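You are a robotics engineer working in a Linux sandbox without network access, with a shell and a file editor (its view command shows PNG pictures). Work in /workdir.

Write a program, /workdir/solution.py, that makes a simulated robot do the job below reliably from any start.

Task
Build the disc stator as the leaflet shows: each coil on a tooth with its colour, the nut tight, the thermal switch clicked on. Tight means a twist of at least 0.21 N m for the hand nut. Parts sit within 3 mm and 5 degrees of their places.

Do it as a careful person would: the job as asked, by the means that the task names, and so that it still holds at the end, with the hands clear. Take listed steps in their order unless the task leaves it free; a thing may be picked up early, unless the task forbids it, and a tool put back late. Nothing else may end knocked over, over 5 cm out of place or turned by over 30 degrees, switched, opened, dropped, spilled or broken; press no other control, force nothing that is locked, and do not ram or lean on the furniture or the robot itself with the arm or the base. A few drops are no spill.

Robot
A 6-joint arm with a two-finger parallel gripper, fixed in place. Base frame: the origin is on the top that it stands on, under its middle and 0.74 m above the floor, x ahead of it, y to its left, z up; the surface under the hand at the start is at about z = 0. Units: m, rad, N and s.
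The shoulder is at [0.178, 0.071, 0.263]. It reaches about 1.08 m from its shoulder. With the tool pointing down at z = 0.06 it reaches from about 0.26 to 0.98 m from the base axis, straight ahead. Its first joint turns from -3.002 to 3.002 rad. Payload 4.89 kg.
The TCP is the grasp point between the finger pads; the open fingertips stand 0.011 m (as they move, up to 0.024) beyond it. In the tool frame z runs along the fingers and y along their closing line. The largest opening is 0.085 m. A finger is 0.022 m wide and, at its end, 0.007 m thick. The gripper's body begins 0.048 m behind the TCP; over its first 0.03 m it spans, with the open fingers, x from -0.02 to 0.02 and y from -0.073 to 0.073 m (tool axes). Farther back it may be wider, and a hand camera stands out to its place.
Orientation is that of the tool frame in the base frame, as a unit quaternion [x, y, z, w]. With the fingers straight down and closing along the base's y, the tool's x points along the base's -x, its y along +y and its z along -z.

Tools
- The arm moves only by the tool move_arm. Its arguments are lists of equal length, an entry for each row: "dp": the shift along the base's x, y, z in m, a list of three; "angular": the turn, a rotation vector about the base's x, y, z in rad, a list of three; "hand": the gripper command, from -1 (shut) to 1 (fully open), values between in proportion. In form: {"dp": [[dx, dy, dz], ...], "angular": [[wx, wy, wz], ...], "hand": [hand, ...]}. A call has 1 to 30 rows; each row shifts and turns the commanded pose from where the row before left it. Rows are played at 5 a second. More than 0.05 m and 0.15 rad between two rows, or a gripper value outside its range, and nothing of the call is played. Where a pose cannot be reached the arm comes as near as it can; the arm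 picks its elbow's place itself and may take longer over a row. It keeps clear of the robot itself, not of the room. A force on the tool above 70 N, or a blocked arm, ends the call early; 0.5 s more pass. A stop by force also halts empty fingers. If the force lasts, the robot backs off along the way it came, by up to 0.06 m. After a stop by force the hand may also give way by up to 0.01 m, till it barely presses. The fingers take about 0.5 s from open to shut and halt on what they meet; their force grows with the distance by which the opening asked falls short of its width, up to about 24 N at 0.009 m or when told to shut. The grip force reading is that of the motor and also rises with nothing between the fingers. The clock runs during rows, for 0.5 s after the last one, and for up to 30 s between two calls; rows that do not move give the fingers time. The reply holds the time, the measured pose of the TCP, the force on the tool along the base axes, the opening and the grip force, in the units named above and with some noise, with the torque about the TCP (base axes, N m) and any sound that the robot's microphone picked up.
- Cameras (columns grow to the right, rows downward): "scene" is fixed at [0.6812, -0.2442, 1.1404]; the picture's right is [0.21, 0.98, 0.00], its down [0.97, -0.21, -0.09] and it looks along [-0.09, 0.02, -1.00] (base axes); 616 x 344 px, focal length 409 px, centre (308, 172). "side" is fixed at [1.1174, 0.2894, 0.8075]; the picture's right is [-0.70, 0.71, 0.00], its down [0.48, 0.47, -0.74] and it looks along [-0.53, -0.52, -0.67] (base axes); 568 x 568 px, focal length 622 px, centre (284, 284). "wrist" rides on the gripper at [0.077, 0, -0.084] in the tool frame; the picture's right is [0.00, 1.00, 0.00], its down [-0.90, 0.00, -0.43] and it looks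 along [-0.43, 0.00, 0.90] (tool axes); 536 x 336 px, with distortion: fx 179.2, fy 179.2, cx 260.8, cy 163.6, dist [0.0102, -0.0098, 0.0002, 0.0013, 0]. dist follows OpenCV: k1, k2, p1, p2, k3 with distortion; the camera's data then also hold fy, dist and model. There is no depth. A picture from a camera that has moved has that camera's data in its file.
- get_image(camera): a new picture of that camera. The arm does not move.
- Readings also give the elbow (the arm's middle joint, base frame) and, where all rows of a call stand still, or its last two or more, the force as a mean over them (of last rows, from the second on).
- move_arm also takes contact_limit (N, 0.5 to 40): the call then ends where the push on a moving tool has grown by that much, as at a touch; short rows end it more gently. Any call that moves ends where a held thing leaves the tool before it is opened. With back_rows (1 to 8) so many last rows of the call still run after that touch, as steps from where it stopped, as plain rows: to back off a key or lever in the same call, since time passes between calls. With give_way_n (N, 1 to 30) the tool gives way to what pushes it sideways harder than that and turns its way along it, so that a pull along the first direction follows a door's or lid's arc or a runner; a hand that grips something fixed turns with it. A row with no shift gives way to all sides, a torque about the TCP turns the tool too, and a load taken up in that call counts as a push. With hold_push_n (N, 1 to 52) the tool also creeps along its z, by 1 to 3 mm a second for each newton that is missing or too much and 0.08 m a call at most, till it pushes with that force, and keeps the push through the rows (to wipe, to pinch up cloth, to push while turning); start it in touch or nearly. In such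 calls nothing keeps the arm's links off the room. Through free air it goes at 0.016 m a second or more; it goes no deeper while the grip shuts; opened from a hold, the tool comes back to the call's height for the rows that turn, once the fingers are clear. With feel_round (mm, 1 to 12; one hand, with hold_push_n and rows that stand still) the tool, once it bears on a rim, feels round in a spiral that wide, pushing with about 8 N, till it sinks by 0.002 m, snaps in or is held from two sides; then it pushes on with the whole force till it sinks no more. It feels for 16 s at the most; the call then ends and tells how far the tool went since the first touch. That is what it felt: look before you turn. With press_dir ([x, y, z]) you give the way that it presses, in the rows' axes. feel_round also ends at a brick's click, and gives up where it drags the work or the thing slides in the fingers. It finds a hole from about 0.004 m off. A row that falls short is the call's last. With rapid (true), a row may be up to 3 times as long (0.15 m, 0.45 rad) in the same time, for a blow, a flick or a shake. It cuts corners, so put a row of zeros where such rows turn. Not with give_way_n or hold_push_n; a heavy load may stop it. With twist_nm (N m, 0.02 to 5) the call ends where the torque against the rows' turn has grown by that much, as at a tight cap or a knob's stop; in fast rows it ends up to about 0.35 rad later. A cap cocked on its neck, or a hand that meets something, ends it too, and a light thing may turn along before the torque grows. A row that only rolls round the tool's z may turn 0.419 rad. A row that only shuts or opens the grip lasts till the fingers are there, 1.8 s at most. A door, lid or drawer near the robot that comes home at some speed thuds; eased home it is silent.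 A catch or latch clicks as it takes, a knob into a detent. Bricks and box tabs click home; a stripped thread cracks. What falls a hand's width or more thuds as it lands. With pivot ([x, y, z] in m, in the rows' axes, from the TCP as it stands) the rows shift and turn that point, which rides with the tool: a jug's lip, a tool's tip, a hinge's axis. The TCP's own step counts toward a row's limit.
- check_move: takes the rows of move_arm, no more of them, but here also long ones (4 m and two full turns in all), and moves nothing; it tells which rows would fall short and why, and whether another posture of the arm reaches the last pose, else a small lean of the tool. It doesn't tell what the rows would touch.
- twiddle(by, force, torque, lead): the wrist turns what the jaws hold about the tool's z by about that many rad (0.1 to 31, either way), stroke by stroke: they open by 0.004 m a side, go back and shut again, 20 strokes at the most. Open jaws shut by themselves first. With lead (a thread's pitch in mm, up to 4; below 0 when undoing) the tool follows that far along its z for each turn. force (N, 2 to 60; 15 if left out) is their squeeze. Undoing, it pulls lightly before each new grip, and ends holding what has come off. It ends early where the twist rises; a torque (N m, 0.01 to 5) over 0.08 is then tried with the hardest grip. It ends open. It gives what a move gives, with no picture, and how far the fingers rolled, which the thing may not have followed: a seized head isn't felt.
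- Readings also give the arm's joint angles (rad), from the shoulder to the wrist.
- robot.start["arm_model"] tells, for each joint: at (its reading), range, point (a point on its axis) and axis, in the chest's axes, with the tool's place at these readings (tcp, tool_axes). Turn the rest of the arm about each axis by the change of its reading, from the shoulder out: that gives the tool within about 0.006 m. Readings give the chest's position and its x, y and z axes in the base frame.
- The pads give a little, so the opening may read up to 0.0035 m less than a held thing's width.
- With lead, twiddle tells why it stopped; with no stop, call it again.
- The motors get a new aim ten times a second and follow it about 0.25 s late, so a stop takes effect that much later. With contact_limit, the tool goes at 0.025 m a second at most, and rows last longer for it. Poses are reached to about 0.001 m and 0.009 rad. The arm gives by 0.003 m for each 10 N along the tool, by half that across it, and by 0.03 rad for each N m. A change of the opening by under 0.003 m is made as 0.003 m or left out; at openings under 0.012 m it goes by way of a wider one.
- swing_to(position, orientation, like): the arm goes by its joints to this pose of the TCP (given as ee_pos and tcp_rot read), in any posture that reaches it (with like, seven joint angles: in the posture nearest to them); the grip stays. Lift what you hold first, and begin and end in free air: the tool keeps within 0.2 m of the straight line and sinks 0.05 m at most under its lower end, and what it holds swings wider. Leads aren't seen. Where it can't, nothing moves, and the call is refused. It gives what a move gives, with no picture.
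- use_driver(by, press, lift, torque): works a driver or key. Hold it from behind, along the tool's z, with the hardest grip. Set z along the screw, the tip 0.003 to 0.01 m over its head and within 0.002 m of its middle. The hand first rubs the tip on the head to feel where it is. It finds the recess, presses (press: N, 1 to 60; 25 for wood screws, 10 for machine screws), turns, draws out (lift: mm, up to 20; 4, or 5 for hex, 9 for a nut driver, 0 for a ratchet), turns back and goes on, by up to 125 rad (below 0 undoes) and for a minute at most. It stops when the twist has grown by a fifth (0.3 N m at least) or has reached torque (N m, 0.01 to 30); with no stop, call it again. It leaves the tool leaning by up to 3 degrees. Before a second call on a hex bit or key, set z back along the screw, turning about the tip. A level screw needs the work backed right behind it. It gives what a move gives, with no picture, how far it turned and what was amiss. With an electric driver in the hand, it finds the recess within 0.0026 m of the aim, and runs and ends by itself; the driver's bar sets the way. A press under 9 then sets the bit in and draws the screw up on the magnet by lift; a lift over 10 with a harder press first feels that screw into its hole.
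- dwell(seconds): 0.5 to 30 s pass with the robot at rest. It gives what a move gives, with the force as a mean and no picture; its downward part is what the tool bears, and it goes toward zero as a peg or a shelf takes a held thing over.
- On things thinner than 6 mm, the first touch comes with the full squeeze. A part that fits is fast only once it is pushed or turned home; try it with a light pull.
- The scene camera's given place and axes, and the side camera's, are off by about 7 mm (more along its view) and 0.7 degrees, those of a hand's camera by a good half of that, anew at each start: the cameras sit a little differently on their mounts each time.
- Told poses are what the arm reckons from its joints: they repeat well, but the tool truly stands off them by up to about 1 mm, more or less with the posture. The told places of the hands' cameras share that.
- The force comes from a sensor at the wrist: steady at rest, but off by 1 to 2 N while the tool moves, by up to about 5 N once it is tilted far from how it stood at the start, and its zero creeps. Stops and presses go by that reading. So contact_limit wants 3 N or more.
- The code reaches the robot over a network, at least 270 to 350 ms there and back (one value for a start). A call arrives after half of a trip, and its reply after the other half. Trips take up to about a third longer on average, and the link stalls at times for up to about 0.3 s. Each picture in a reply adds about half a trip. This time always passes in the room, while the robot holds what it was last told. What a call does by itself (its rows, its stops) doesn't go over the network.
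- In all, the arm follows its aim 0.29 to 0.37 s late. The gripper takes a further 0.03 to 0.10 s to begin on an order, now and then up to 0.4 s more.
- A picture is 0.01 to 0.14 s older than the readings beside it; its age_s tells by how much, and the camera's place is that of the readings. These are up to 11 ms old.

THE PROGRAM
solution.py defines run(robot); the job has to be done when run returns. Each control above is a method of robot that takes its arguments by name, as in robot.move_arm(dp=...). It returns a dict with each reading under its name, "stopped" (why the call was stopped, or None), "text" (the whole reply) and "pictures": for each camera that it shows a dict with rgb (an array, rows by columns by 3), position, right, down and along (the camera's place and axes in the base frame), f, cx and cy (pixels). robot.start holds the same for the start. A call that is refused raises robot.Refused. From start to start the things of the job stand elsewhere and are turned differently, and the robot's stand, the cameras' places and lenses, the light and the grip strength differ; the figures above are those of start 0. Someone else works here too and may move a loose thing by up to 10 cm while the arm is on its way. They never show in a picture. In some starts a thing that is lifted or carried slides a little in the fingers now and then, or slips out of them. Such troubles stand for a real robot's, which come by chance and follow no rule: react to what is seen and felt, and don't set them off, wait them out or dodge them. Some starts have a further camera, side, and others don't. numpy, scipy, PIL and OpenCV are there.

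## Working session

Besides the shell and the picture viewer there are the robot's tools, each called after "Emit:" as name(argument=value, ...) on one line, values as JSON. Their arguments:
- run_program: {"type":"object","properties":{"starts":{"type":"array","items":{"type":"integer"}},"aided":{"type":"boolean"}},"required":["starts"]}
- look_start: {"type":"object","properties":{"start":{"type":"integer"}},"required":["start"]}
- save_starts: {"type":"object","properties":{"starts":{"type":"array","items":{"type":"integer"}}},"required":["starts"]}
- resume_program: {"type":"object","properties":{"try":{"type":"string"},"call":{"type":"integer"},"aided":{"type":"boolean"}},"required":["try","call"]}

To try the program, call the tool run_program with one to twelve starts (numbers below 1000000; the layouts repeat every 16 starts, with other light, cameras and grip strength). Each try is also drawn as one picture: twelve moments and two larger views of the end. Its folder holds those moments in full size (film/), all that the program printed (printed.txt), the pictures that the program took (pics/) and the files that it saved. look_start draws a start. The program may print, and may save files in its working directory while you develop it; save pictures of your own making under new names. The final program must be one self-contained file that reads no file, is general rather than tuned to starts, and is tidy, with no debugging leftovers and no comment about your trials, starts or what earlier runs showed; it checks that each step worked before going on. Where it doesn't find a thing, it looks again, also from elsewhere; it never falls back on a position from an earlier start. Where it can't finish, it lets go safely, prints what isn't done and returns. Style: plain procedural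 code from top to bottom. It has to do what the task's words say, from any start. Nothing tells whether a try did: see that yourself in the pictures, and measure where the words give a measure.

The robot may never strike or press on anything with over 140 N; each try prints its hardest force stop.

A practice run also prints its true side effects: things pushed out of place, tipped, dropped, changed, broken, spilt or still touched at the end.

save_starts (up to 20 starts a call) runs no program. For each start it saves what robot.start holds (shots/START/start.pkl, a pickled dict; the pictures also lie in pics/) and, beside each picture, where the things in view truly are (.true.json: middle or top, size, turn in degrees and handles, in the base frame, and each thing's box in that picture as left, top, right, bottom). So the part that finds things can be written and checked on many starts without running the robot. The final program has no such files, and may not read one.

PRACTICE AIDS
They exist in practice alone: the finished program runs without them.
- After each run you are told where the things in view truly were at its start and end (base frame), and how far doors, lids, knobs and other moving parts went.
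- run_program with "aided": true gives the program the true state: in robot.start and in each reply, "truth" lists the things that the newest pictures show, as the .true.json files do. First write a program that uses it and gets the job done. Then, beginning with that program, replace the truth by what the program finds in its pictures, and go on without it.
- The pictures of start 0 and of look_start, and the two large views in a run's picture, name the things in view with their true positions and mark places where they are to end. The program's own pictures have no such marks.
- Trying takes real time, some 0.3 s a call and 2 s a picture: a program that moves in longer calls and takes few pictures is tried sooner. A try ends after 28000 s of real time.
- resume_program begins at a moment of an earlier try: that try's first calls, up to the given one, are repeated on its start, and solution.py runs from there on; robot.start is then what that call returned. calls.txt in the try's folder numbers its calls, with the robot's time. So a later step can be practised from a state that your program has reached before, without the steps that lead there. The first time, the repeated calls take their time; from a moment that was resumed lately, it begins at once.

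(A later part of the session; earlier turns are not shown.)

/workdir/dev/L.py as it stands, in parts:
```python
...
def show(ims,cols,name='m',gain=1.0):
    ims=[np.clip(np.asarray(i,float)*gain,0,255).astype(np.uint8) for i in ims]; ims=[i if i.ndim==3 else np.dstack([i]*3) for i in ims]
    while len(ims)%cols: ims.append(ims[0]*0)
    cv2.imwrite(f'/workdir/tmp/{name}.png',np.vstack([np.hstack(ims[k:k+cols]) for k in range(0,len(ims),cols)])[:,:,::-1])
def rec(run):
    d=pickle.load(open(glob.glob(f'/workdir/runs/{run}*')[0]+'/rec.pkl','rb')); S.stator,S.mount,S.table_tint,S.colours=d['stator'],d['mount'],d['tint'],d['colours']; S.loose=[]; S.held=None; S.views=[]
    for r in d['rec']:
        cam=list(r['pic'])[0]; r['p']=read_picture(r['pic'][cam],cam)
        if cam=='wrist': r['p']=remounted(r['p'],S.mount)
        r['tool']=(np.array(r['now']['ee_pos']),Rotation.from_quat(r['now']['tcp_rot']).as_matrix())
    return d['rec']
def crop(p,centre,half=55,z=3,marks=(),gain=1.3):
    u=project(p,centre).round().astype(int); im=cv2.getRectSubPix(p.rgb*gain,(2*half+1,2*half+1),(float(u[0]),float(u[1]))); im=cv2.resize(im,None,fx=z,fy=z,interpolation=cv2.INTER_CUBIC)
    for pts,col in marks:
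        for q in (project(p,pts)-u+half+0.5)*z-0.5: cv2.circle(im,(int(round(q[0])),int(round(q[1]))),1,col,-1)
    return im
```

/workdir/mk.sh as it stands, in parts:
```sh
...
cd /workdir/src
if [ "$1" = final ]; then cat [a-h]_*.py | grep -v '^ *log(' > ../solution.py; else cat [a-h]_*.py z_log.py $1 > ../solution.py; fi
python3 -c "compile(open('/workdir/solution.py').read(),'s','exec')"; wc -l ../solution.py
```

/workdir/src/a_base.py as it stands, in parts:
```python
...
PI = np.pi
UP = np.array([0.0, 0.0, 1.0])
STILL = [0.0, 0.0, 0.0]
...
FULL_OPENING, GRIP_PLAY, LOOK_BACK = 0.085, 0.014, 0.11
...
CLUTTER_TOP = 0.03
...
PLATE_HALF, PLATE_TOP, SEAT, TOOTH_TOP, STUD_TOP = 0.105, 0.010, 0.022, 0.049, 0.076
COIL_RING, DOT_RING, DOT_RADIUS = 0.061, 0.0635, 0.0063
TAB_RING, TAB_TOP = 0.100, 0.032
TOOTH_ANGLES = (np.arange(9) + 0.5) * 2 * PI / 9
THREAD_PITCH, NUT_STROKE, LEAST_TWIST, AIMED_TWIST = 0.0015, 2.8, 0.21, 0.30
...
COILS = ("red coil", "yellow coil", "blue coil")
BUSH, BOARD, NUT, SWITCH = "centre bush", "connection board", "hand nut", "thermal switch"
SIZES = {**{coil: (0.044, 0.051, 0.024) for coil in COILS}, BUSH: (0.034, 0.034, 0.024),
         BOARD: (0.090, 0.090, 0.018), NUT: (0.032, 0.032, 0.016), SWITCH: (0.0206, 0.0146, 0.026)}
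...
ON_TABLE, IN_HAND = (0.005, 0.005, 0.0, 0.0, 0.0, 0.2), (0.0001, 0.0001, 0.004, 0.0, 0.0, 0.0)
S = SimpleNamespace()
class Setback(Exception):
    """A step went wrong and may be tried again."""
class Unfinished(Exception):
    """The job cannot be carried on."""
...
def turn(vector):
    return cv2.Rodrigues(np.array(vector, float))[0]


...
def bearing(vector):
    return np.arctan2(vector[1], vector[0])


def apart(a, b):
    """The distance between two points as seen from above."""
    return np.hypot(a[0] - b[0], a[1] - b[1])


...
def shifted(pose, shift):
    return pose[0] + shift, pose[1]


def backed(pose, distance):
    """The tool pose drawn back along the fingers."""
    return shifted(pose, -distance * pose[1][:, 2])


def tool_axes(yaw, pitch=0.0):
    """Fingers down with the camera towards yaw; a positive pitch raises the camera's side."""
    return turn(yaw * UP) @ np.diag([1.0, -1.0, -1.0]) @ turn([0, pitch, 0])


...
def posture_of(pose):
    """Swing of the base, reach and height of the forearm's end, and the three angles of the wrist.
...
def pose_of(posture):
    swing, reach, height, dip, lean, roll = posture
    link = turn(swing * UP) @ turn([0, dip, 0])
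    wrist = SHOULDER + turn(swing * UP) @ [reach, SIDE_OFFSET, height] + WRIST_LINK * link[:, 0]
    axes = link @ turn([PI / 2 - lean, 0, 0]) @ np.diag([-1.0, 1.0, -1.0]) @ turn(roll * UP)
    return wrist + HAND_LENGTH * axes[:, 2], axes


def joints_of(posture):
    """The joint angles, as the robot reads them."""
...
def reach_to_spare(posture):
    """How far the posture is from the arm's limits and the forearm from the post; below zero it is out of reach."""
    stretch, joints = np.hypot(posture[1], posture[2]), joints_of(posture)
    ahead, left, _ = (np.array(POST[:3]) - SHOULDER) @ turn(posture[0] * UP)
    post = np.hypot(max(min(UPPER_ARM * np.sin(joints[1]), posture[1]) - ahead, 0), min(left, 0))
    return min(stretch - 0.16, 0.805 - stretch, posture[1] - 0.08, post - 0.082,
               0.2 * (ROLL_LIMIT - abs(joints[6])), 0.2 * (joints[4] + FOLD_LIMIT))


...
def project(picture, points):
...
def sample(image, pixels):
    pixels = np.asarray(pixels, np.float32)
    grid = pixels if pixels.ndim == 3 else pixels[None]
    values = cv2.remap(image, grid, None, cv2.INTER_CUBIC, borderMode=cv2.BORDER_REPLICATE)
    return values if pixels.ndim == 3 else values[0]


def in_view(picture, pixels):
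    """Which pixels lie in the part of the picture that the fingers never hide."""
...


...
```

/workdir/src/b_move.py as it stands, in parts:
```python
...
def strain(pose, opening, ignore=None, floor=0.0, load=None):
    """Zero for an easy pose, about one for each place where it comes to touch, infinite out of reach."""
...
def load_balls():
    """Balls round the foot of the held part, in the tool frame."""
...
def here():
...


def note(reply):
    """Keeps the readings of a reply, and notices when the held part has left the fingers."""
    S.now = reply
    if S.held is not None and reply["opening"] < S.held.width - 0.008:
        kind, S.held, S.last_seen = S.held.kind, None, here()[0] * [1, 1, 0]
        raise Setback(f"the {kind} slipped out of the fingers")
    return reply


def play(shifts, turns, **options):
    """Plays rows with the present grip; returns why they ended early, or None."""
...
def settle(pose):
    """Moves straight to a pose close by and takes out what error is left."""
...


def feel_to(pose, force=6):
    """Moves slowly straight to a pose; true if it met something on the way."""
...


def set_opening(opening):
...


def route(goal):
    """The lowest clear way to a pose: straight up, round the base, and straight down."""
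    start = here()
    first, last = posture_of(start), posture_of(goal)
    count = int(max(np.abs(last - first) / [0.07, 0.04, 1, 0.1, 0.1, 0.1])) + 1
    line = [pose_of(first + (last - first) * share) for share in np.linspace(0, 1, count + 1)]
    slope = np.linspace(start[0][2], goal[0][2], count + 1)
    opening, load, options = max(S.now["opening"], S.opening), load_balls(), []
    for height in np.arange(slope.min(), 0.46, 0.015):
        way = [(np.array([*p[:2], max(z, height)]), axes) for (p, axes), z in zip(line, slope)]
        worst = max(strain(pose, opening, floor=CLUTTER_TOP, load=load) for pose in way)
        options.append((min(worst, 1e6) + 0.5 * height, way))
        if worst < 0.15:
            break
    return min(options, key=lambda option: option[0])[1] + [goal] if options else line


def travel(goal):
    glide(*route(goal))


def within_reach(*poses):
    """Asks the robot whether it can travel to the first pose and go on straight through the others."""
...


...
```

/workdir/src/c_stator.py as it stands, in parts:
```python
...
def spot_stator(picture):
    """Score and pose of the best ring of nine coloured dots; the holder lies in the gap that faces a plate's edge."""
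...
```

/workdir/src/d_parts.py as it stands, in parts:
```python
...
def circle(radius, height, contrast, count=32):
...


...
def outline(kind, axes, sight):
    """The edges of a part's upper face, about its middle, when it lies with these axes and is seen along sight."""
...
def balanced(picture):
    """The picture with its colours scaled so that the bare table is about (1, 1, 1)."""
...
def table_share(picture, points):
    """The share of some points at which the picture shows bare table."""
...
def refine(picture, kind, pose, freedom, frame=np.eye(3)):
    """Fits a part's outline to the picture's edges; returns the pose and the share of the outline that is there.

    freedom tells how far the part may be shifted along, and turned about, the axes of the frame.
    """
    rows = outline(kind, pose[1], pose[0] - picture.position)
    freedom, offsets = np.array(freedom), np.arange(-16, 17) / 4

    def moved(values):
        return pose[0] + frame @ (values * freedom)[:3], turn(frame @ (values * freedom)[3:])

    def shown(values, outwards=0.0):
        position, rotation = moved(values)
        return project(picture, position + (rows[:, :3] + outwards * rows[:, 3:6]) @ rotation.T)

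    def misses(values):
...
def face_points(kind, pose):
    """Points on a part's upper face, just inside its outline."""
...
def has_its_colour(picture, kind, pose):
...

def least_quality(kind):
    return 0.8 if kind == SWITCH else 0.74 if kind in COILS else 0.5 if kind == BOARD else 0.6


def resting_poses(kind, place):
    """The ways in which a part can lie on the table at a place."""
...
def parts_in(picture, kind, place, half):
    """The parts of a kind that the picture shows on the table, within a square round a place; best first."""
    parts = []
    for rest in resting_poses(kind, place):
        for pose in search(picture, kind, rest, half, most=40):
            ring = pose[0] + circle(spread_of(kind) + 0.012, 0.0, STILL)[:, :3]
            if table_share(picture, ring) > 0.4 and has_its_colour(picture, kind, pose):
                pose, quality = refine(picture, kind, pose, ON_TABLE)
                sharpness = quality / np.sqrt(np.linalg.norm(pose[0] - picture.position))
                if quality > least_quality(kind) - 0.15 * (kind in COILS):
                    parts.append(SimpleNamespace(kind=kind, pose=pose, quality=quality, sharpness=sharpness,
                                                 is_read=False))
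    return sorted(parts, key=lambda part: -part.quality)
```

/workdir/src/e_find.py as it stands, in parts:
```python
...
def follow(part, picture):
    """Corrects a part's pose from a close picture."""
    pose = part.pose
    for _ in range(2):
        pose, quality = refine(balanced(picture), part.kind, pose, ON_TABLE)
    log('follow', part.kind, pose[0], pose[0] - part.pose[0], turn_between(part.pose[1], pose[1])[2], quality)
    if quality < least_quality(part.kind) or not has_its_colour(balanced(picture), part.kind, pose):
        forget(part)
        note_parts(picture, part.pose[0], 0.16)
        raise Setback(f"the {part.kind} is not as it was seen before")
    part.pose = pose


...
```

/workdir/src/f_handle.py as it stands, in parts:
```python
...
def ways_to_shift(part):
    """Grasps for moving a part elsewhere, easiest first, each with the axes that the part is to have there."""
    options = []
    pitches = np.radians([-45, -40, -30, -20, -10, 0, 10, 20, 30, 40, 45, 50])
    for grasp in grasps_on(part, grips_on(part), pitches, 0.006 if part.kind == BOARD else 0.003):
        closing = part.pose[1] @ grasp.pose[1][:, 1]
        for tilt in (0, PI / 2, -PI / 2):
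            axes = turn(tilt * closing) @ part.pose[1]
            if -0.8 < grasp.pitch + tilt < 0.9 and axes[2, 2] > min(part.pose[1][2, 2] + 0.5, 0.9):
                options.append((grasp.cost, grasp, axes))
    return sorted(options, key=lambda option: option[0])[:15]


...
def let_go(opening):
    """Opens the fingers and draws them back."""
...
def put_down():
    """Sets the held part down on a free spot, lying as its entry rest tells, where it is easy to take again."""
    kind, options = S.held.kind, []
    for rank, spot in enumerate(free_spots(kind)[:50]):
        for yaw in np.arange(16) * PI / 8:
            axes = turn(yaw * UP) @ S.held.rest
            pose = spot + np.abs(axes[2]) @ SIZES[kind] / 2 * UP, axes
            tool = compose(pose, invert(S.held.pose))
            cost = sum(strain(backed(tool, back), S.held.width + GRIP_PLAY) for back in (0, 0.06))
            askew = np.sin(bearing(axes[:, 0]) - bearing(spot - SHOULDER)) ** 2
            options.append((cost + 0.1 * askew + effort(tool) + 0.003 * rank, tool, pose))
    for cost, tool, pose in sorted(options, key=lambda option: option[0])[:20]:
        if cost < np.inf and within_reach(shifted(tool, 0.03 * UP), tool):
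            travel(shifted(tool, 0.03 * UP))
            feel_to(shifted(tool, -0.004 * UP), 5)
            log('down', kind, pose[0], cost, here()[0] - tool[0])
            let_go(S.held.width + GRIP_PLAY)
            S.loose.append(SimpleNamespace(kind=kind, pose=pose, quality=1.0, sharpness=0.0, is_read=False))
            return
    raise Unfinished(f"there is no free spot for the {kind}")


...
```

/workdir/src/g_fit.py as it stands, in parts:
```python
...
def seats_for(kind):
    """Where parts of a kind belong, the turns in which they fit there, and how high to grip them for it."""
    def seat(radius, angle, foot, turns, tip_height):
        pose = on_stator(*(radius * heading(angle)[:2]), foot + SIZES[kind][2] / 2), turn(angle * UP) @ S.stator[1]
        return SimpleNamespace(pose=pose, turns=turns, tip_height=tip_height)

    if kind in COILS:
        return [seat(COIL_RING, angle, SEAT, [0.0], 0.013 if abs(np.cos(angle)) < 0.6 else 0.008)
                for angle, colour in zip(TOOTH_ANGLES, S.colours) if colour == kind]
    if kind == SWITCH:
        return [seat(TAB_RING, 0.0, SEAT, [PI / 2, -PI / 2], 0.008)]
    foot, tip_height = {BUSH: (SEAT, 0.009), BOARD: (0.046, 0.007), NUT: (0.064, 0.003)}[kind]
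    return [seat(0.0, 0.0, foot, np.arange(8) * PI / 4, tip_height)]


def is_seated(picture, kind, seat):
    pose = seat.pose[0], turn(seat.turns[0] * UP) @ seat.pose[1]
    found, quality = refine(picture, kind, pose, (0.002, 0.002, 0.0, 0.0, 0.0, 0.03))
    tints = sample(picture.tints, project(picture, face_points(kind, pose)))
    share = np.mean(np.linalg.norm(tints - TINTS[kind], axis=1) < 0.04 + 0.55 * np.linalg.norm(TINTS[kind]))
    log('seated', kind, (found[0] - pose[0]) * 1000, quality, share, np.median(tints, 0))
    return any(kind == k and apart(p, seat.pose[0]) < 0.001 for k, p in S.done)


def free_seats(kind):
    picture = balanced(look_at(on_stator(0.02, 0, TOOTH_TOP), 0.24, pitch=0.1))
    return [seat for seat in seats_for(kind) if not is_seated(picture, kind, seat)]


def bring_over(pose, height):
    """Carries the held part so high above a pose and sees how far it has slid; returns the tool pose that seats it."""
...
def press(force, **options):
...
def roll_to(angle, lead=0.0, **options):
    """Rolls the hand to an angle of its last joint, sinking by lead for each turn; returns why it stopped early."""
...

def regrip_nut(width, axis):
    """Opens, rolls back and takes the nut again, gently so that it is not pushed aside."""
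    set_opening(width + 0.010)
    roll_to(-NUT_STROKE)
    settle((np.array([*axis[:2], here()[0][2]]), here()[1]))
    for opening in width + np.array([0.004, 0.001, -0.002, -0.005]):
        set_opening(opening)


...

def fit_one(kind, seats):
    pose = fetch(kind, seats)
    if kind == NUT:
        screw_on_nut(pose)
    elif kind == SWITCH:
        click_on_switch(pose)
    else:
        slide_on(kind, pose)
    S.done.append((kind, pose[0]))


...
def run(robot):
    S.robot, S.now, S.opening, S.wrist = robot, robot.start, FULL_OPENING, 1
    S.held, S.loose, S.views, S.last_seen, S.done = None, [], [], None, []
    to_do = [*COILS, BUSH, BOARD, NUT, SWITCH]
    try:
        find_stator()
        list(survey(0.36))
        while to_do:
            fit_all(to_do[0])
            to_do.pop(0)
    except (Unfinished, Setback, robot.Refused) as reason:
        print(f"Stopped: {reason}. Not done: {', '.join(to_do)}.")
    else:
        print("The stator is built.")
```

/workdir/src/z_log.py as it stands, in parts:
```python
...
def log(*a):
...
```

View /workdir/tmp/m.png

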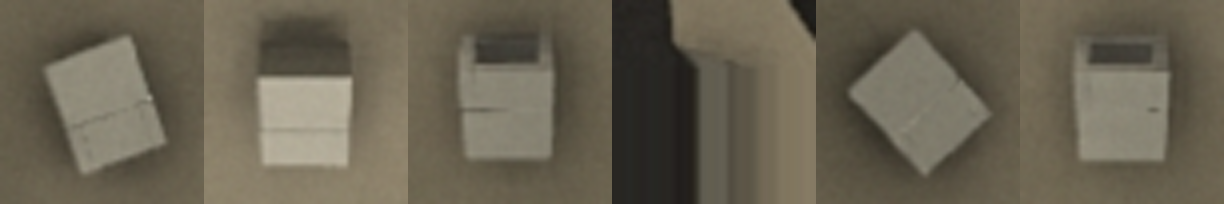

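```bash
cd /workdir/src; python3 - <<'E'
s=open('a_base.py').read()
s=s.replace("post - 0.082,\n","post - 0.082, 0.03 - min(left, ahead),\n")
open('a_base.py','w').write(s)

s=open('b_move.py').read()
a=s.index('def route'); b=s.index('def travel')
s=s[:a]+'''def route(goal):
    """The lowest clear way to a pose: straight up, round the base, and straight down."""
    start = here()
    first, last = posture_of(start), posture_of(goal)
    count = int(max(np.abs(last - first) / [0.07, 0.04, 1, 0.1, 0.1, 0.1])) + 1
    line = [pose_of(first + (last - first) * share) for share in np.linspace(0, 1, count + 1)]
    slope = np.linspace(start[0][2], goal[0][2], count + 1)
    heights = np.arange(slope.min(), max(slope.max(), 0.45) + 0.01, 0.01)
    columns = [[(np.array([*position[:2], z]), axes) for z in heights] for position, axes in line]
    columns = [[pose for pose in column if reach_to_spare(posture_of(pose)) > 0.002] or column for column in columns]
    opening, load, options = max(S.now["opening"], S.opening), load_balls(), []
    for height in heights[::2]:
        way = [min(column, key=lambda pose: abs(pose[0][2] - max(z, height))) for column, z in zip(columns, slope)]
        worst = max(strain(pose, opening, floor=CLUTTER_TOP, load=load) for pose in way)
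        options.append((min(worst, 1e6) + 0.5 * height, way))
        if worst < 0.15:
            break
    log('route', min(option[0] for option in options), goal[0]) if min(option[0] for option in options) > 0.8 else None
    return min(options, key=lambda option: option[0])[1] + [goal]


'''+s[b:]
open('b_move.py','w').write(s)

s=open('d_parts.py').read()
s=s.replace("    freedom, offsets = np.array(freedom), np.arange(-16, 17) / 4\n","    freedom, offsets = np.array(freedom) * [1, 1, 1, 1, 1, kind not in ROUND], np.arange(-16, 17) / 4\n")
s=s.replace('''def least_quality(kind):
    return 0.8 if kind == SWITCH else 0.74 if kind in COILS else 0.5 if kind == BOARD else 0.6


''','')
s=s.replace("if quality > least_quality(kind) - 0.15 * (kind in COILS):","if quality > (0.8 if kind == SWITCH else 0.5 if kind == BOARD else 0.6):")
open('d_parts.py','w').write(s)
s=open('a_base.py').read()
s=s.replace('''SIZES = {**''','''ROUND = (BUSH, BOARD, NUT)
SIZES = {**''')
open('a_base.py','w').write(s)
s=open('e_find.py').read()
s=s.replace("quality < least_quality(part.kind) or","quality < (0.76 if part.kind in COILS else 0.62) or")
open('e_find.py','w').write(s)

s=open('f_handle.py').read()
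s=s.replace('''            if -0.8 < grasp.pitch + tilt < 0.9 and axes[2, 2] > min(part.pose[1][2, 2] + 0.5, 0.9):
                options.append((grasp.cost, grasp, axes))''','''            gain = axes[2, 2] > min(part.pose[1][2, 2] + 0.5, 0.9)
            if -0.8 < grasp.pitch + tilt < 0.9 and (gain or tilt == 0):
                options.append((grasp.cost + (0 if gain else 1), grasp, axes))''')
s=s.replace('''    for cost, tool, pose in sorted(options, key=lambda option: option[0])[:20]:
        if cost < np.inf and within_reach(shifted(tool, 0.03 * UP), tool):
''','''    for cost, tool, pose in sorted(options, key=lambda option: option[0])[:150]:
        part = SimpleNamespace(kind=kind, pose=pose, quality=1.0, sharpness=0.0, is_read=False)
        handy = pose[1][2, 2] > 0.9 or any(way[0] < 0.8 for way in ways_to_shift(part))
        if cost < 4 and handy and within_reach(shifted(tool, 0.03 * UP), tool):
''')
s=s.replace("S.loose.append(SimpleNamespace(kind=kind, pose=pose, quality=1.0, sharpness=0.0, is_read=False))","S.loose.append(part)")
open('f_handle.py','w').write(s)

s=open('g_fit.py').read()
a=s.index('def is_seated'); b=s.index('def free_seats')
s=s[:a]+'''def is_seated(picture, kind, seat):
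    pose = seat.pose[0], turn(seat.turns[0] * UP) @ seat.pose[1]
    found, quality = refine(picture, kind, pose, (0.002, 0.002, 0.0, 0.0, 0.0, 0.03))
    log('seated', kind, (found[0] - pose[0]) * 1000, quality, has_its_colour(picture, kind, pose))
    return quality > 0.55 and apart(found[0], pose[0]) < 0.0025 and has_its_colour(picture, kind, pose)


'''+s[b:]
a=s.index('def regrip_nut'); b=s.index('def fit_one')
s=s[:a]+'''def regrip_nut(place):
    """Opens, rolls back and takes the nut again with the TCP at a place, gently so that it is not pushed aside."""
    width = SIZES[NUT][0]
    set_opening(width + 0.010)
    roll_to(-NUT_STROKE)
    settle((place, here()[1]))
    for opening in width + np.array([0.004, 0.001, -0.002, -0.005]):
        set_opening(opening)
    if S.now["opening"] < width - 0.003:
        let_go(width + GRIP_PLAY)
        raise Setback("the hand nut is not on the stud")


def tighten_nut():
    """Turns the nut on in small steps with the full grip; returns the greatest twist that it bore."""
    set_opening(0.0)
    zero, twists = S.robot.dwell(seconds=1)["moment"][2], [0.0]
    while len(twists) < 45 and twists[-1] < AIMED_TWIST:
        play([STILL] * 3, [-0.03 * UP, STILL, STILL])
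        twists.append(zero - S.now["moment"][2])
    log('twists', np.array(twists))
    return max(twists)


def screw_on_nut(pose):
    """Sets the nut on the stud, runs it down stroke by stroke and tightens it by the torque at the wrist."""
    tool = bring_over(pose, NUT_TRAVEL + 0.015)
    feel_to(tool, 5)
    log('nut on', (here()[0] - tool[0]) * 1000, S.now["force"])
    if here()[0][2] - tool[0][2] > NUT_TRAVEL + 0.002:
        press(6, feel_round=2)
        log('nut felt', (here()[0] - tool[0]) * 1000, S.now["force"])
    roll_to(NUT_STROKE, hold_push_n=4)
    S.held, left = None, NUT_TRAVEL
    place = np.array([*here()[0][:2], NUT_SEAT + 0.0265])
    for _ in range(12):
        regrip_nut(place + left * UP)
        stop = roll_to(NUT_STROKE, min(left, THREAD_PITCH), twist_nm=0.1)
        left = max(left - THREAD_PITCH * NUT_STROKE / PI, 0)
        log('stroke', stop, (here()[0] - place) * 1000, S.now["force"], S.now["moment"], S.now["opening"])
        if stop:
            regrip_nut(np.array([*place[:2], min(here()[0][2], place[2] + left + 0.001)]))
            if tighten_nut() > LEAST_TWIST + 0.03:
                let_go(SIZES[NUT][0] + GRIP_PLAY)
                return
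    let_go(SIZES[NUT][0] + GRIP_PLAY)
    raise Unfinished("the hand nut did not come tight")


def click_on_switch(pose):
    """Presses the switch home on its tab; if no click is heard, tries it with a light pull."""
    tool = bring_over(pose, 0.03)
    for force in (22, 32):
        feel_to(tool, 5)
        log('switch on', (here()[0] - tool[0]) * 1000, S.now["force"], pose[1][:, 0] @ S.stator[1])
        press(force, feel_round=2)
        log('pressed', (here()[0] - tool[0]) * 1000, S.now["force"], "snap" in S.now["text"])
        if "snap" in S.now["text"]:
            let_go(S.held.width + GRIP_PLAY)
            return
        settle(shifted(tool, 0.02 * UP))
    raise Setback("the thermal switch did not click on")


'''+s[b:]
s=s.replace("    S.done.append((kind, pose[0]))\n","").replace("S.held, S.loose, S.views, S.last_seen, S.done = None, [], [], None, []","S.held, S.loose, S.views, S.last_seen = None, [], [], None")
s=s.replace("NUT: (0.064, 0.003)","NUT: (NUT_SEAT, 0.003)").replace("BOARD: (0.046, 0.007)","BOARD: (BOARD_SEAT, 0.007)")
open('g_fit.py','w').write(s)
s=open('a_base.py').read()
s=s.replace("TAB_RING, TAB_TOP = 0.100, 0.032","TAB_RING, TAB_TOP, BOARD_SEAT, NUT_SEAT, NUT_TRAVEL = 0.100, 0.032, 0.046, 0.064, 0.009")
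open('a_base.py','w').write(s)
s=open('z_log.py').read()
s=s.replace("            return rep\n","            elif name == 'check_move' and rep.get('would fall short'): log('short', str(rep['would fall short'])[:150])\n            return rep\n")
open('z_log.py','w').write(s)
E
../mk.sh
```

```text
1181 ../solution.py
```

Emit:
run_program(starts=[7,13,6,14], aided=true)

```text
start 7: the program ran to its end; ended at 416 s after 220 calls; force stops 0; side effects: none; picture: runs/019_start7/film.png
truly, at the start (base frame, m): red coil middle [0.253, -0.217, 0.012], turned 159.0 degrees; yellow coil middle [0.413, -0.644, 0.012], turned 147.0 degrees; blue coil middle [0.262, -0.697, 0.012], turned 114.0 degrees; red coil middle [0.568, -0.677, 0.012], turned 180.0 degrees; yellow coil middle [0.407, -0.525, 0.012], turned -38.0 degrees; blue coil middle [0.281, -0.361, 0.012], turned -134.0 degrees; red coil middle [0.47, -0.819, 0.012], turned -159.0 degrees; yellow coil middle [-0.195, -0.375, 0.012], turned 89.0 degrees; blue coil middle [0.092, -0.61, 0.012], turned 2.0 degrees; centre bush middle [0.351, -0.419, 0.012], turned 35.0 degrees; connection board middle [-0.042, -0.442, 0.009], turned -131.0 degrees; hand nut middle [-0.006, -0.255, 0.008], turned -130.0 degrees; thermal switch middle [0.323, -0.589, 0.008], turned -143.0 degrees
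truly, at the end (base frame, m): red coil middle [0.123, -0.542, 0.034], turned -135.0 degrees; yellow coil middle [0.116, -0.463, 0.034], turned 145.0 degrees; blue coil middle [0.262, -0.697, 0.012], turned 114.0 degrees; red coil middle [0.225, -0.514, 0.034], turned -15.0 degrees; yellow coil middle [0.221, -0.473, 0.034], turned 25.0 degrees; blue coil middle [0.281, -0.361, 0.012], turned -134.0 degrees; red coil middle [0.15, -0.44, 0.034], turned 105.0 degrees; yellow coil middle [-0.195, -0.375, 0.012], turned 89.0 degrees; blue coil middle [0.092, -0.61, 0.012], turned 2.0 degrees; centre bush middle [0.351, -0.419, 0.012], turned 35.0 degrees; connection board middle [-0.042, -0.442, 0.009], turned -131.0 degrees; hand nut middle [-0.006, -0.255, 0.008], turned -130.0 degrees; thermal switch middle [0.323, -0.589, 0.008], turned -143.0 degrees; leaflet middle [-0.006, -0.724, 0.133], turned 135.0 degrees
Trying again: the red coil slipped out of the fingers.
Stopped: a yellow coil lies out of reach. Not done: yellow coil, blue coil, centre bush, connection board, hand nut, thermal switch.

start 13: the program ran to its end; ended at 1352 s after 798 calls; force stops 0; side effects: none; picture: runs/019_start13/film.png
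truly, at the start (base frame, m): red coil middle [0.124, -0.308, 0.012], turned 60.0 degrees; yellow coil middle [0.422, -0.719, 0.012], turned -26.0 degrees; blue coil middle [0.389, -0.85, 0.012], turned 157.0 degrees; red coil middle [0.336, -0.553, 0.012], turned 146.0 degrees; yellow coil middle [0.281, -0.648, 0.012], turned 26.0 degrees; blue coil middle [0.297, -0.388, 0.012], turned 155.0 degrees; red coil middle [0.228, -0.89, 0.012], turned -51.0 degrees; yellow coil middle [0.03, -0.422, 0.012], turned -35.0 degrees; blue coil middle [-0.114, -0.332, 0.012], turned 153.0 degrees; centre bush middle [0.263, -0.818, 0.012], turned -115.0 degrees; connection board middle [-0.111, -0.509, 0.009], turned 144.0 degrees; hand nut middle [-0.201, -0.397, 0.008], turned -165.0 degrees; thermal switch middle [0.089, -0.71, 0.008], turned -31.0 degrees; leaflet middle [-0.118, -0.738, 0.133], turned 136.0 degrees
truly, at the end (base frame, m): red coil middle [0.115, -0.476, 0.034], turned 105.0 degrees; yellow coil middle [0.08, -0.499, 0.034], turned 145.0 degrees; blue coil middle [0.157, -0.479, 0.034], turned 65.0 degrees; red coil middle [0.19, -0.549, 0.034], turned -15.0 degrees; yellow coil middle [0.186, -0.509, 0.034], turned 25.0 degrees; blue coil middle [0.07, -0.539, 0.034], turned -175.0 degrees; red coil middle [0.088, -0.577, 0.034], turned -135.0 degrees; yellow coil middle [0.126, -0.594, 0.034], turned -95.0 degrees; blue coil middle [0.166, -0.583, 0.034], turned -55.0 degrees; centre bush middle [0.13, -0.534, 0.034], turned 16.0 degrees; connection board middle [0.131, -0.534, 0.055], turned 88.0 degrees; hand nut middle [0.131, -0.534, 0.072], turned 71.0 degrees; thermal switch middle [0.089, -0.71, 0.008], turned -31.0 degrees; leaflet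 middle [-0.118, -0.738, 0.133], turned 136.0 degrees
Stopped: the hand nut did not come tight. Not done: hand nut, thermal switch.

start 6: the program ran to its end; ended at 807 s after 496 calls; force stops 0; side effects: none; picture: runs/019_start6/film.png
truly, at the start (base frame, m): red coil middle [0.523, -0.36, 0.012], turned -86.0 degrees; yellow coil middle [0.953, -0.229, 0.012], turned -13.0 degrees; blue coil middle [0.681, -0.173, 0.012], turned -2.0 degrees; red coil middle [0.794, -0.304, 0.012], turned -135.0 degrees; yellow coil middle [0.653, -0.237, 0.012], turned 88.0 degrees; blue coil middle [0.293, -0.101, 0.012], turned 49.0 degrees; red coil middle [0.803, -0.112, 0.012], turned -11.0 degrees; yellow coil middle [0.513, -0.033, 0.012], turned -107.0 degrees; blue coil middle [0.447, -0.383, 0.012], turned -123.0 degrees; centre bush middle [0.771, -0.405, 0.012], turned -164.0 degrees; connection board middle [0.207, -0.402, 0.009], turned 18.0 degrees; hand nut middle [0.166, -0.134, 0.008], turned 176.0 degrees; thermal switch middle [0.656, -0.414, 0.008], turned 130.0 degrees; leaflet middle [0.505, -0.552, 0.133], turned 177.0 degrees
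truly, at the end (base frame, m): red coil middle [0.471, -0.296, 0.034], turned -90.0 degrees; yellow coil middle [0.491, -0.177, 0.034], turned 70.0 degrees; blue coil middle [0.53, -0.246, 0.034], turned -10.0 degrees; red coil middle [0.418, -0.204, 0.034], turned 150.0 degrees; yellow coil middle [0.41, -0.246, 0.034], turned -170.0 degrees; blue coil middle [0.449, -0.177, 0.034], turned 110.0 degrees; red coil middle [0.523, -0.204, 0.034], turned 30.0 degrees; yellow coil middle [0.51, -0.282, 0.034], turned -50.0 degrees; blue coil middle [0.431, -0.281, 0.034], turned -130.0 degrees; centre bush middle [0.47, -0.235, 0.034], turned 178.0 degrees; connection board middle [0.47, -0.235, 0.055], turned 63.0 degrees; hand nut middle [0.166, -0.134, 0.008], turned 176.0 degrees; thermal switch middle [0.656, -0.414, 0.008], turned 130.0 degrees; scrap tray middle [-0.025, -0.285, 0.015], turned -180.0 degrees
Trying again: the yellow coil slipped out of the fingers.
Trying again: the centre bush slipped out of the fingers.
Trying again: the hand nut is not as it was seen before.
Trying again: the hand nut is not as it was seen before.
Trying again: the hand nut is not as it was seen before.
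Trying again: the hand nut is not as it was seen before.
Trying again: the hand nut is not as it was seen before.
Trying again: the hand nut is not as it was seen before.
Trying again: the hand nut is not as it was seen before.
Trying again: the hand nut is not as it was seen before.
Trying again: the hand nut is not as it was seen before.
Trying again: the hand nut is not as it was seen before.
Trying again: the hand nut is not as it was seen before.
Trying again: the hand nut is not as it was seen before.
Trying again: the hand nut is not as it was seen before.
Trying again: the hand nut is not as it was seen before.
Stopped: the hand nut could not be fitted. Not done: hand nut, thermal switch.

start 14: the program ran to its end; ended at 154 s after 87 calls; force stops 0; side effects: none; picture: runs/019_start14/film.png
truly, at the start (base frame, m): red coil middle [0.335, -0.165, 0.012], turned 24.0 degrees; yellow coil middle [0.838, -0.048, 0.012], turned -174.0 degrees; blue coil middle [1.005, -0.193, 0.012], turned 48.0 degrees; red coil middle [0.859, -0.376, 0.012], turned -172.0 degrees; yellow coil middle [1.029, -0.272, 0.012], turned -90.0 degrees; blue coil middle [0.32, -0.392, 0.012], turned -89.0 degrees; red coil middle [0.871, -0.254, 0.012], turned -143.0 degrees; yellow coil middle [0.595, -0.045, 0.012], turned 13.0 degrees; blue coil middle [0.357, -0.266, 0.012], turned 123.0 degrees; centre bush middle [0.909, -0.106, 0.012], turned 88.0 degrees; connection board middle [0.501, -0.267, 0.009], turned 137.0 degrees; hand nut middle [0.543, -0.382, 0.008], turned 19.0 degrees; thermal switch middle [0.911, -0.176, 0.008], turned 94.0 degrees; leaflet middle [0.694, -0.541, 0.133], turned 177.0 degrees
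truly, at the end (base frame, m): red coil middle [0.335, -0.165, 0.012], turned 24.0 degrees; yellow coil middle [0.838, -0.048, 0.012], turned -174.0 degrees; blue coil middle [1.005, -0.193, 0.012], turned 48.0 degrees; red coil middle [0.722, -0.204, 0.034], turned 30.0 degrees; yellow coil middle [1.029, -0.272, 0.012], turned -90.0 degrees; blue coil middle [0.32, -0.392, 0.012], turned -89.0 degrees; red coil middle [0.67, -0.296, 0.034], turned -90.0 degrees; yellow coil middle [0.595, -0.045, 0.012], turned 13.0 degrees; blue coil middle [0.357, -0.266, 0.012], turned 123.0 degrees; centre bush middle [0.909, -0.106, 0.012], turned 88.0 degrees; connection board middle [0.501, -0.267, 0.009], turned 137.0 degrees; hand nut middle [0.543, -0.382, 0.008], turned 19.0 degrees; thermal switch middle [0.911, -0.176, 0.008], turned 94.0 degrees; leaflet middle [0.691, -0.553, 0.133], turned 179.0 degrees
Stopped: a red coil lies out of reach. Not done: red coil, yellow coil, blue coil, centre bush, connection board, hand nut, thermal switch.
```

```bash
cd /workdir/runs; tail -4 019_start7/log.txt | cut -c1-230; echo; grep -E 'shift|route|short|stroke|twists|nut on|nut felt|!!' 019_start13/log.txt | cut -c1-260 | head -24; echo; tail -7 019_start6/log.txt | cut -c1-200; echo; grep -vE 'seated|parts' 019_start14/log.txt | cut -c1-220 | head -24; grep parts 019_start14/log.txt | cut -c1-300 | head -2
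```

```text
415 c220 p44 seated yellow coil [-0.2259 0.3491 0.] 0.9875 True
415 c220 p44 seated yellow coil [-0.0516 -1.1324 0.] 0.0125 False
415 c220 p44 seated yellow coil [-0.3716 -0.0682 0.] 0.875 True
415 c220 p44 ways ((-1 ()) (1 (41.86)))

128 c68 p18 shift red coil [0.1243 -0.3075 0.012] 1 0.02549 0.1745 0.044
216 c124 p26 shift yellow coil [0.0291 -0.4227 0.012] 1 0.04387 0.3491 0.048
379 c224 p40 shift blue coil [-0.1135 -0.3325 0.012] 1 0.3849 0.8727 0.048
452 c259 p44 shift blue coil [0.391 -0.8499 0.012] 1 0.02086 -0.1745 0.044
553 c318 p53 shift connection board [-0.1099 -0.5091 0.009] 1 0.143 0.5236 0.032
612 c355 p58 shift hand nut [-0.199 -0.3972 0.008] 1 0.2957 0.8727 0.032
660 c381 p61 nut on [0.07 0.29 9.30] (0.1 -0.4 0.6)
682 c391 p61 stroke None [0.30 -0.60 6.90] (3.5 -0.1 0.8) (0.01 0.03 0.02) 0.0319
701 c400 p61 stroke None [0.10 0.60 6.80] (-0.5 -0.1 0.2) (-0.01 -0.02 0.03) 0.0319
719 c408 p61 stroke None [0.10 -0.10 4.80] (3 -0.5 0.3) (0.02 0.1 0.01) 0.0316
734 c415 p61 stroke None [0.40 0.00 4.10] (-0.7 0.5 0.5) (0.01 0.06 0.02) 0.0316
749 c422 p61 stroke None [0.10 -0.10 2.20] (0.2 0.7 0) (0 0.13 0.02) 0.0316
764 c429 p61 stroke None [0.3 0.2 0.9] (0.7 0.9 0.4) (0 0.17 0.01) 0.0319
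779 c438 p61 stroke stopped in row 7: the torque grew by the amount asked; the commanded pose is now the measured one [0.1 0.4 0.2] (1.6 -0.6 0) (0.07 -0.08 0.02) 0.0316
862 c491 p61 twists [0. -0.05 0.01 -0.05 -0.06 -0.05 -0.06 -0.11 -0.07 -0.11 -0.12 -0.11 -0.12 -0.12 -0.15 -0.19 -0.19 -0.23 -0.29 -0.34 -0.27 -0.27 -0.4 -0.25 -0.31 -0.3 -0.21 -0.25 -0.22 -0.16 -0.17 -0.16 -0.22 -0.24 -0.35 -0.33 -0.35 -0.34 -0.31 -0.28 -0.31
876 c500 p61 stroke stopped in row 2: the torque grew by the amount asked; the commanded pose is now the measured one [-0.5 -0.7 -0.5] (0.5 -0.4 0.7) (0.07 0.11 -0.2) 0.0319
962 c554 p61 twists [0. -0.22 -0.22 -0.09 -0.1 -0.1 -0.07 -0.11 -0.18 -0.25 -0.29 -0.33 -0.31 -0.33 -0.31 -0.16 -0.17 -0.18 -0.16 -0.16 -0.2 -0.04 -0.17 -0.16 -0.25 -0.22 -0.36 -0.34 -0.25 -0.26 -0.24 -0.15 -0.16 -0.09 -0.2 -0.19 -0.2 -0.25 -0.32 -0.34 -0.37 -
975 c563 p61 stroke stopped in row 2: the torque grew by the amount asked; the commanded pose is now the measured one [0. 0.5 -0.3] (0.3 -0.2 0.4) (0 0.03 -0.1) 0.0316
1060 c615 p61 twists [0. -0.26 -0.21 -0.13 -0.06 -0.06 0.05 -0.04 0.01 0.04 0.11 -0.05 -0.14 -0.1 -0.27 -0.13 -0.11 -0.16 -0.15 0.06 -0.06 -0.04 0. 0.12 0.09 0.02 -0.01 -0.11 -0.17 -0.2 -0.12 -0.13 -0.05 -0.04 -0.01 0. 0.02 0. -0.06 -0.15 -0.11 -0.2 -0.23 -0.1
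1070 c622 p61 stroke stopped in row 2: the torque grew by the amount asked; the commanded pose is now the measured one [0. 0.5 -0.2] (0 0 0.8) (0.04 0.03 -0.01) 0.0316
1155 c674 p61 twists [0. -0.23 -0.37 -0.4 -0.43 -0.4 -0.37 -0.24 -0.31 -0.19 -0.23 -0.21 -0.29 -0.24 -0.3 -0.43 -0.44 -0.47 -0.39 -0.4 -0.35 -0.36 -0.28 -0.28 -0.19 -0.19 -0.2 -0.24 -0.3 -0.41 -0.46 -0.36 -0.37 -0.33 -0.27 -0.32 -0.13 -0.18 -0.2 -0.33 -0.42 -0
1165 c681 p61 stroke stopped in row 2: the torque grew by the amount asked; the commanded pose is now the measured one [-0.1 0.2 0.] (0.8 0.4 -0.6) (-0.06 0.13 -0.01) 0.0316
1251 c733 p61 twists [0. -0.26 -0.36 -0.42 -0.54 -0.46 -0.33 -0.28 -0.36 -0.28 -0.24 -0.18 -0.26 -0.31 -0.41 -0.4 -0.49 -0.53 -0.38 -0.42 -0.37 -0.35 -0.21 -0.19 -0.27 -0.17 -0.09 -0.3 -0.33 -0.35 -0.41 -0.48 -0.41 -0.26 -0.29 -0.25 -0.21 -0.25 -0.21 -0.22 -0.
1264 c742 p61 stroke stopped in row 2: the torque grew by the amount asked; the commanded pose is now the measured one [0.1 0.6 0.] (1.1 -0.6 1.2) (0.1 0.21 -0.05) 0.0316

789 c486 p100 SETBACK the hand nut is not as it was seen before
794 c489 p101 seated hand nut [-0.13 -1.54 0.00] 0.2083 False
799 c492 p102 parts ((hand n [0.1663 -0.1336 0.008] 1))
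799 c493 p102 shift hand nut [0.1663 -0.1336 0.008] 1 0.1583 0.6981 0.032
807 c496 p103 follow hand nut [0.169 -0.1352 0.008] [0.0027 -0.0015 0.] 0 0.3542
807 c496 p103 parts ()
807 c496 p103 SETBACK the hand nut is not as it was seen before

0 c2 p1 route 110.5 [0.6936 -0.2435 0.2555]
0 c3 p1 route 110.5 [0.6936 -0.2435 0.2555]
87 c50 p16 follow red coil [0.8715 -0.2532 0.012] [0.0005 -0.0002 0.] 0.01297 1
94 c53 p16 grip red coil 0.0441 [0.0009 0.0002 0.0004]
99 c56 p17 held red coil [0.035 0.675 0.3236] 0.5875
104 c59 p17 slide red coil [0.20 -0.13 24.60] (0.2 -0.8 -1.2)
113 c61 p17 slide again red coil [-1.00 -1.33 0.00] (0.4 0.3 0.3)
126 c71 p19 follow red coil [0.8596 -0.3757 0.012] [0.0006 0.0003 0.] 0.00105 0.975
134 c76 p19 grip red coil 0.0441 [0.0005 -0.0003 0.0013]
144 c80 p20 held red coil [-0.1883 -0.0079 -0.4596] 0.5625
149 c82 p20 slide red coil [-0.2972 -1.0224 -0.0993] (0.8 -0.6 1)
154 c87 p21 ways ((-1 (834.2 837.9 856.2)) (1 (718.4 739.8 744.7)))
36 c27 p9 parts ((yellow [0.838 -0.0471 0.012] 0.99) (yellow [0.5953 -0.0437 0.012] 0.96))
44 c30 p10 parts ((yellow [0.5945 -0.0436 0.012] 0.95))
```

```bash
cd /workdir/dev; cat > t7.py <<'E'
from L import *
R=rec('019_start7'); S.wrist=-1
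for yaw in (109,131,137,179):
  for pitch in (20,30,40,45,50):
    ax=tool_axes(np.radians(yaw),np.radians(pitch)); pose=backed((np.array([-0.195,-0.375,0.011]),ax),0.02)
    print(yaw,pitch,[round(float(reach_to_spare(posture_of(backed(pose,b)))),3) for b in (0,0.05,0.08,0.11)],[round(float(strain(backed(pose,b),0.06)),2) for b in (0,0.05,0.08,0.11)],joints_of(posture_of(backed(pose,0.11)))[[0,4]])
R=rec('019_start6'); ims=[R[102]['p'].rgb,R[103]['p'].rgb]
R=rec('019_start14'); ims+=[R[1]['p'].rgb,R[2]['p'].rgb]; print(np.degrees(bearing(S.stator[1][:,0])))
for j in range(9): s,po=spot_stator(R[j]['p']); print(j,round(s,2),po[0],np.degrees(bearing(po[1][:,0])))
show(ims,2,gain=1.2)
E
python3 t7.py
```

```text
109 20 [0.023, 0.008, 0.0, -0.012] [7.04, 3.57, 2.09, inf] [-2.229 -1.159]
109 30 [0.009, -0.014, -0.029, -0.043] [8.8, inf, inf, inf] [-2.142 -1.317]
109 40 [-0.022, -0.047, -0.063, -0.079] [inf, inf, inf, inf] [-2.073 -1.493]
109 45 [-0.038, -0.065, -0.081, -0.097] [inf, inf, inf, inf] [-2.045 -1.587]
109 50 [-0.056, -0.083, -0.1, -0.117] [inf, inf, inf, inf] [-2.02  -1.684]
131 20 [0.006, -0.013, -0.022, -0.03] [1.42, inf, inf, inf] [-2.191 -1.003]
131 30 [0.031, 0.021, 0.016, 0.001] [1.63, 1.34, 0.93, 0.48] [-2.078 -1.094]
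131 40 [0.034, 0.009, -0.007, -0.023] [5.61, 6.7, inf, inf] [-1.986 -1.214]
131 45 [0.022, -0.005, -0.021, -0.037] [9.54, inf, inf, inf] [-1.947 -1.285]
131 50 [0.009, -0.019, -0.036, -0.052] [14.32, inf, inf, inf] [-1.913 -1.362]
137 20 [-0.0, -0.02, -0.03, -0.038] [inf, inf, inf, inf] [-2.185 -0.955]
137 30 [0.024, 0.014, 0.01, 0.008] [0.74, 0.62, 0.21, 0.06] [-2.066 -1.024]
137 40 [0.053, 0.027, 0.011, -0.005] [4.06, 3.05, 1.94, inf] [-1.967 -1.124]
137 45 [0.043, 0.016, -0.001, -0.017] [7.62, 5.37, inf, inf] [-1.926 -1.186]
137 50 [0.032, 0.003, -0.014, -0.031] [11.99, 8.52, inf, inf] [-1.889 -1.257]
179 20 [-0.048, -0.082, -0.077, -0.072] [inf, inf, inf, inf] [-2.241 -0.613]
179 30 [-0.047, -0.058, -0.05, -0.043] [inf, inf, inf, inf] [-2.107 -0.481]
179 40 [-0.03, -0.031, -0.024, -0.013] [inf, inf, inf, inf] [-1.974 -0.362]
179 45 [-0.018, -0.016, -0.008, 0.001] [inf, inf, inf, 0.09] [-1.91  -0.309]
179 50 [-0.006, 0.001, 0.01, 0.02] [inf, 0.09, 0.05, 0.01] [-1.851 -0.262]
9.921713950999735
0 0.8 [ 0.69  -0.245  0.   ] 8.0
1 0.5 [ 0.67  -0.233  0.   ] 92.0
2 0.85 [ 0.67  -0.235  0.   ] 8.0
3 0.84 [ 0.67  -0.235  0.   ] 88.0
4 0.75 [ 0.67  -0.235  0.   ] 88.0
5 0.84 [ 0.67  -0.235  0.   ] 8.0
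6 0.74 [ 0.67  -0.235  0.   ] 88.0
7 0.84 [ 0.67  -0.235  0.   ] 88.0
8 0.84 [ 0.67  -0.235  0.   ] 8.0
```

View /workdir/tmp/m.png

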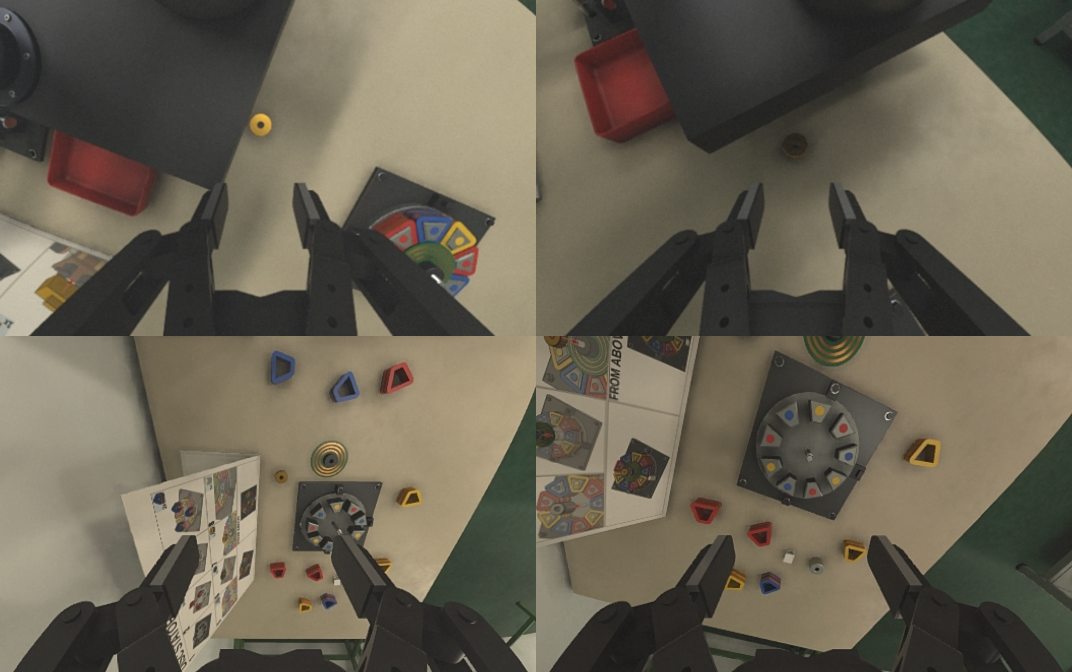

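```bash
cd /workdir/dev; cat > t7.py <<'E'
from L import *
R=rec('019_start13')
for j in (3,4,7):
    p=R[j]['p']; row=[]
    for h in np.arange(0.098,0.124,0.002):
        rim=np.vstack([np.linspace([1,-.9,0],[1,-.4,0],9)@turn(k*PI/2*UP).T for k in range(4)])*h+[0,0,PLATE_TOP]
        px=project(p,S.stator[0]+rim@S.stator[1].T); row.append(int(np.median(sample(p.rgb,px)[in_view(p,px),1])))
    print(row)
R=rec('019_start6'); p=balanced(R[103]['p']); c=np.array([0.166,-0.134,0.008]); pose=(c,np.eye(3))
rows=outline(NUT,pose[1],c-p.position)
print(sample(p.rgb,project(p,face_points(NUT,pose))).mean(0),np.median(sample(p.tints,project(p,face_points(NUT,pose))),0),sample(p.rgb,project(p,c+circle(0.025,0,STILL)[:,:3])).mean(0),refine(p,NUT,pose,ON_TABLE), table_share(p,c+circle(0.028,0,STILL)[:,:3]))
ims=[crop(R[103]['p'],c,half=25,z=8,gain=2.5,marks=[(c+rows[:,:3],(0,255,0))]),crop(R[102]['p'],c,half=25,z=8,gain=1,marks=[(c+rows[:,:3],(0,255,0))])]
show(ims,2)
E
python3 t7.py
```

```text
[71, 86, 88, 88, 89, 77, 98, 123, 136, 138, 139, 142, 145]
[70, 71, 69, 69, 66, 66, 72, 112, 120, 122, 128, 132, 135]
[64, 78, 76, 76, 75, 73, 80, 111, 118, 119, 124, 127, 128]
[0.37  0.352 0.332] [ 0.046 -0.052] [0.545 0.552 0.563] ((array([ 0.169, -0.135,  0.008]), array([[1., 0., 0.],
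       [0., 1., 0.],
       [0., 0., 1.]])), np.float64(0.3541666666666667)) 1.0
```

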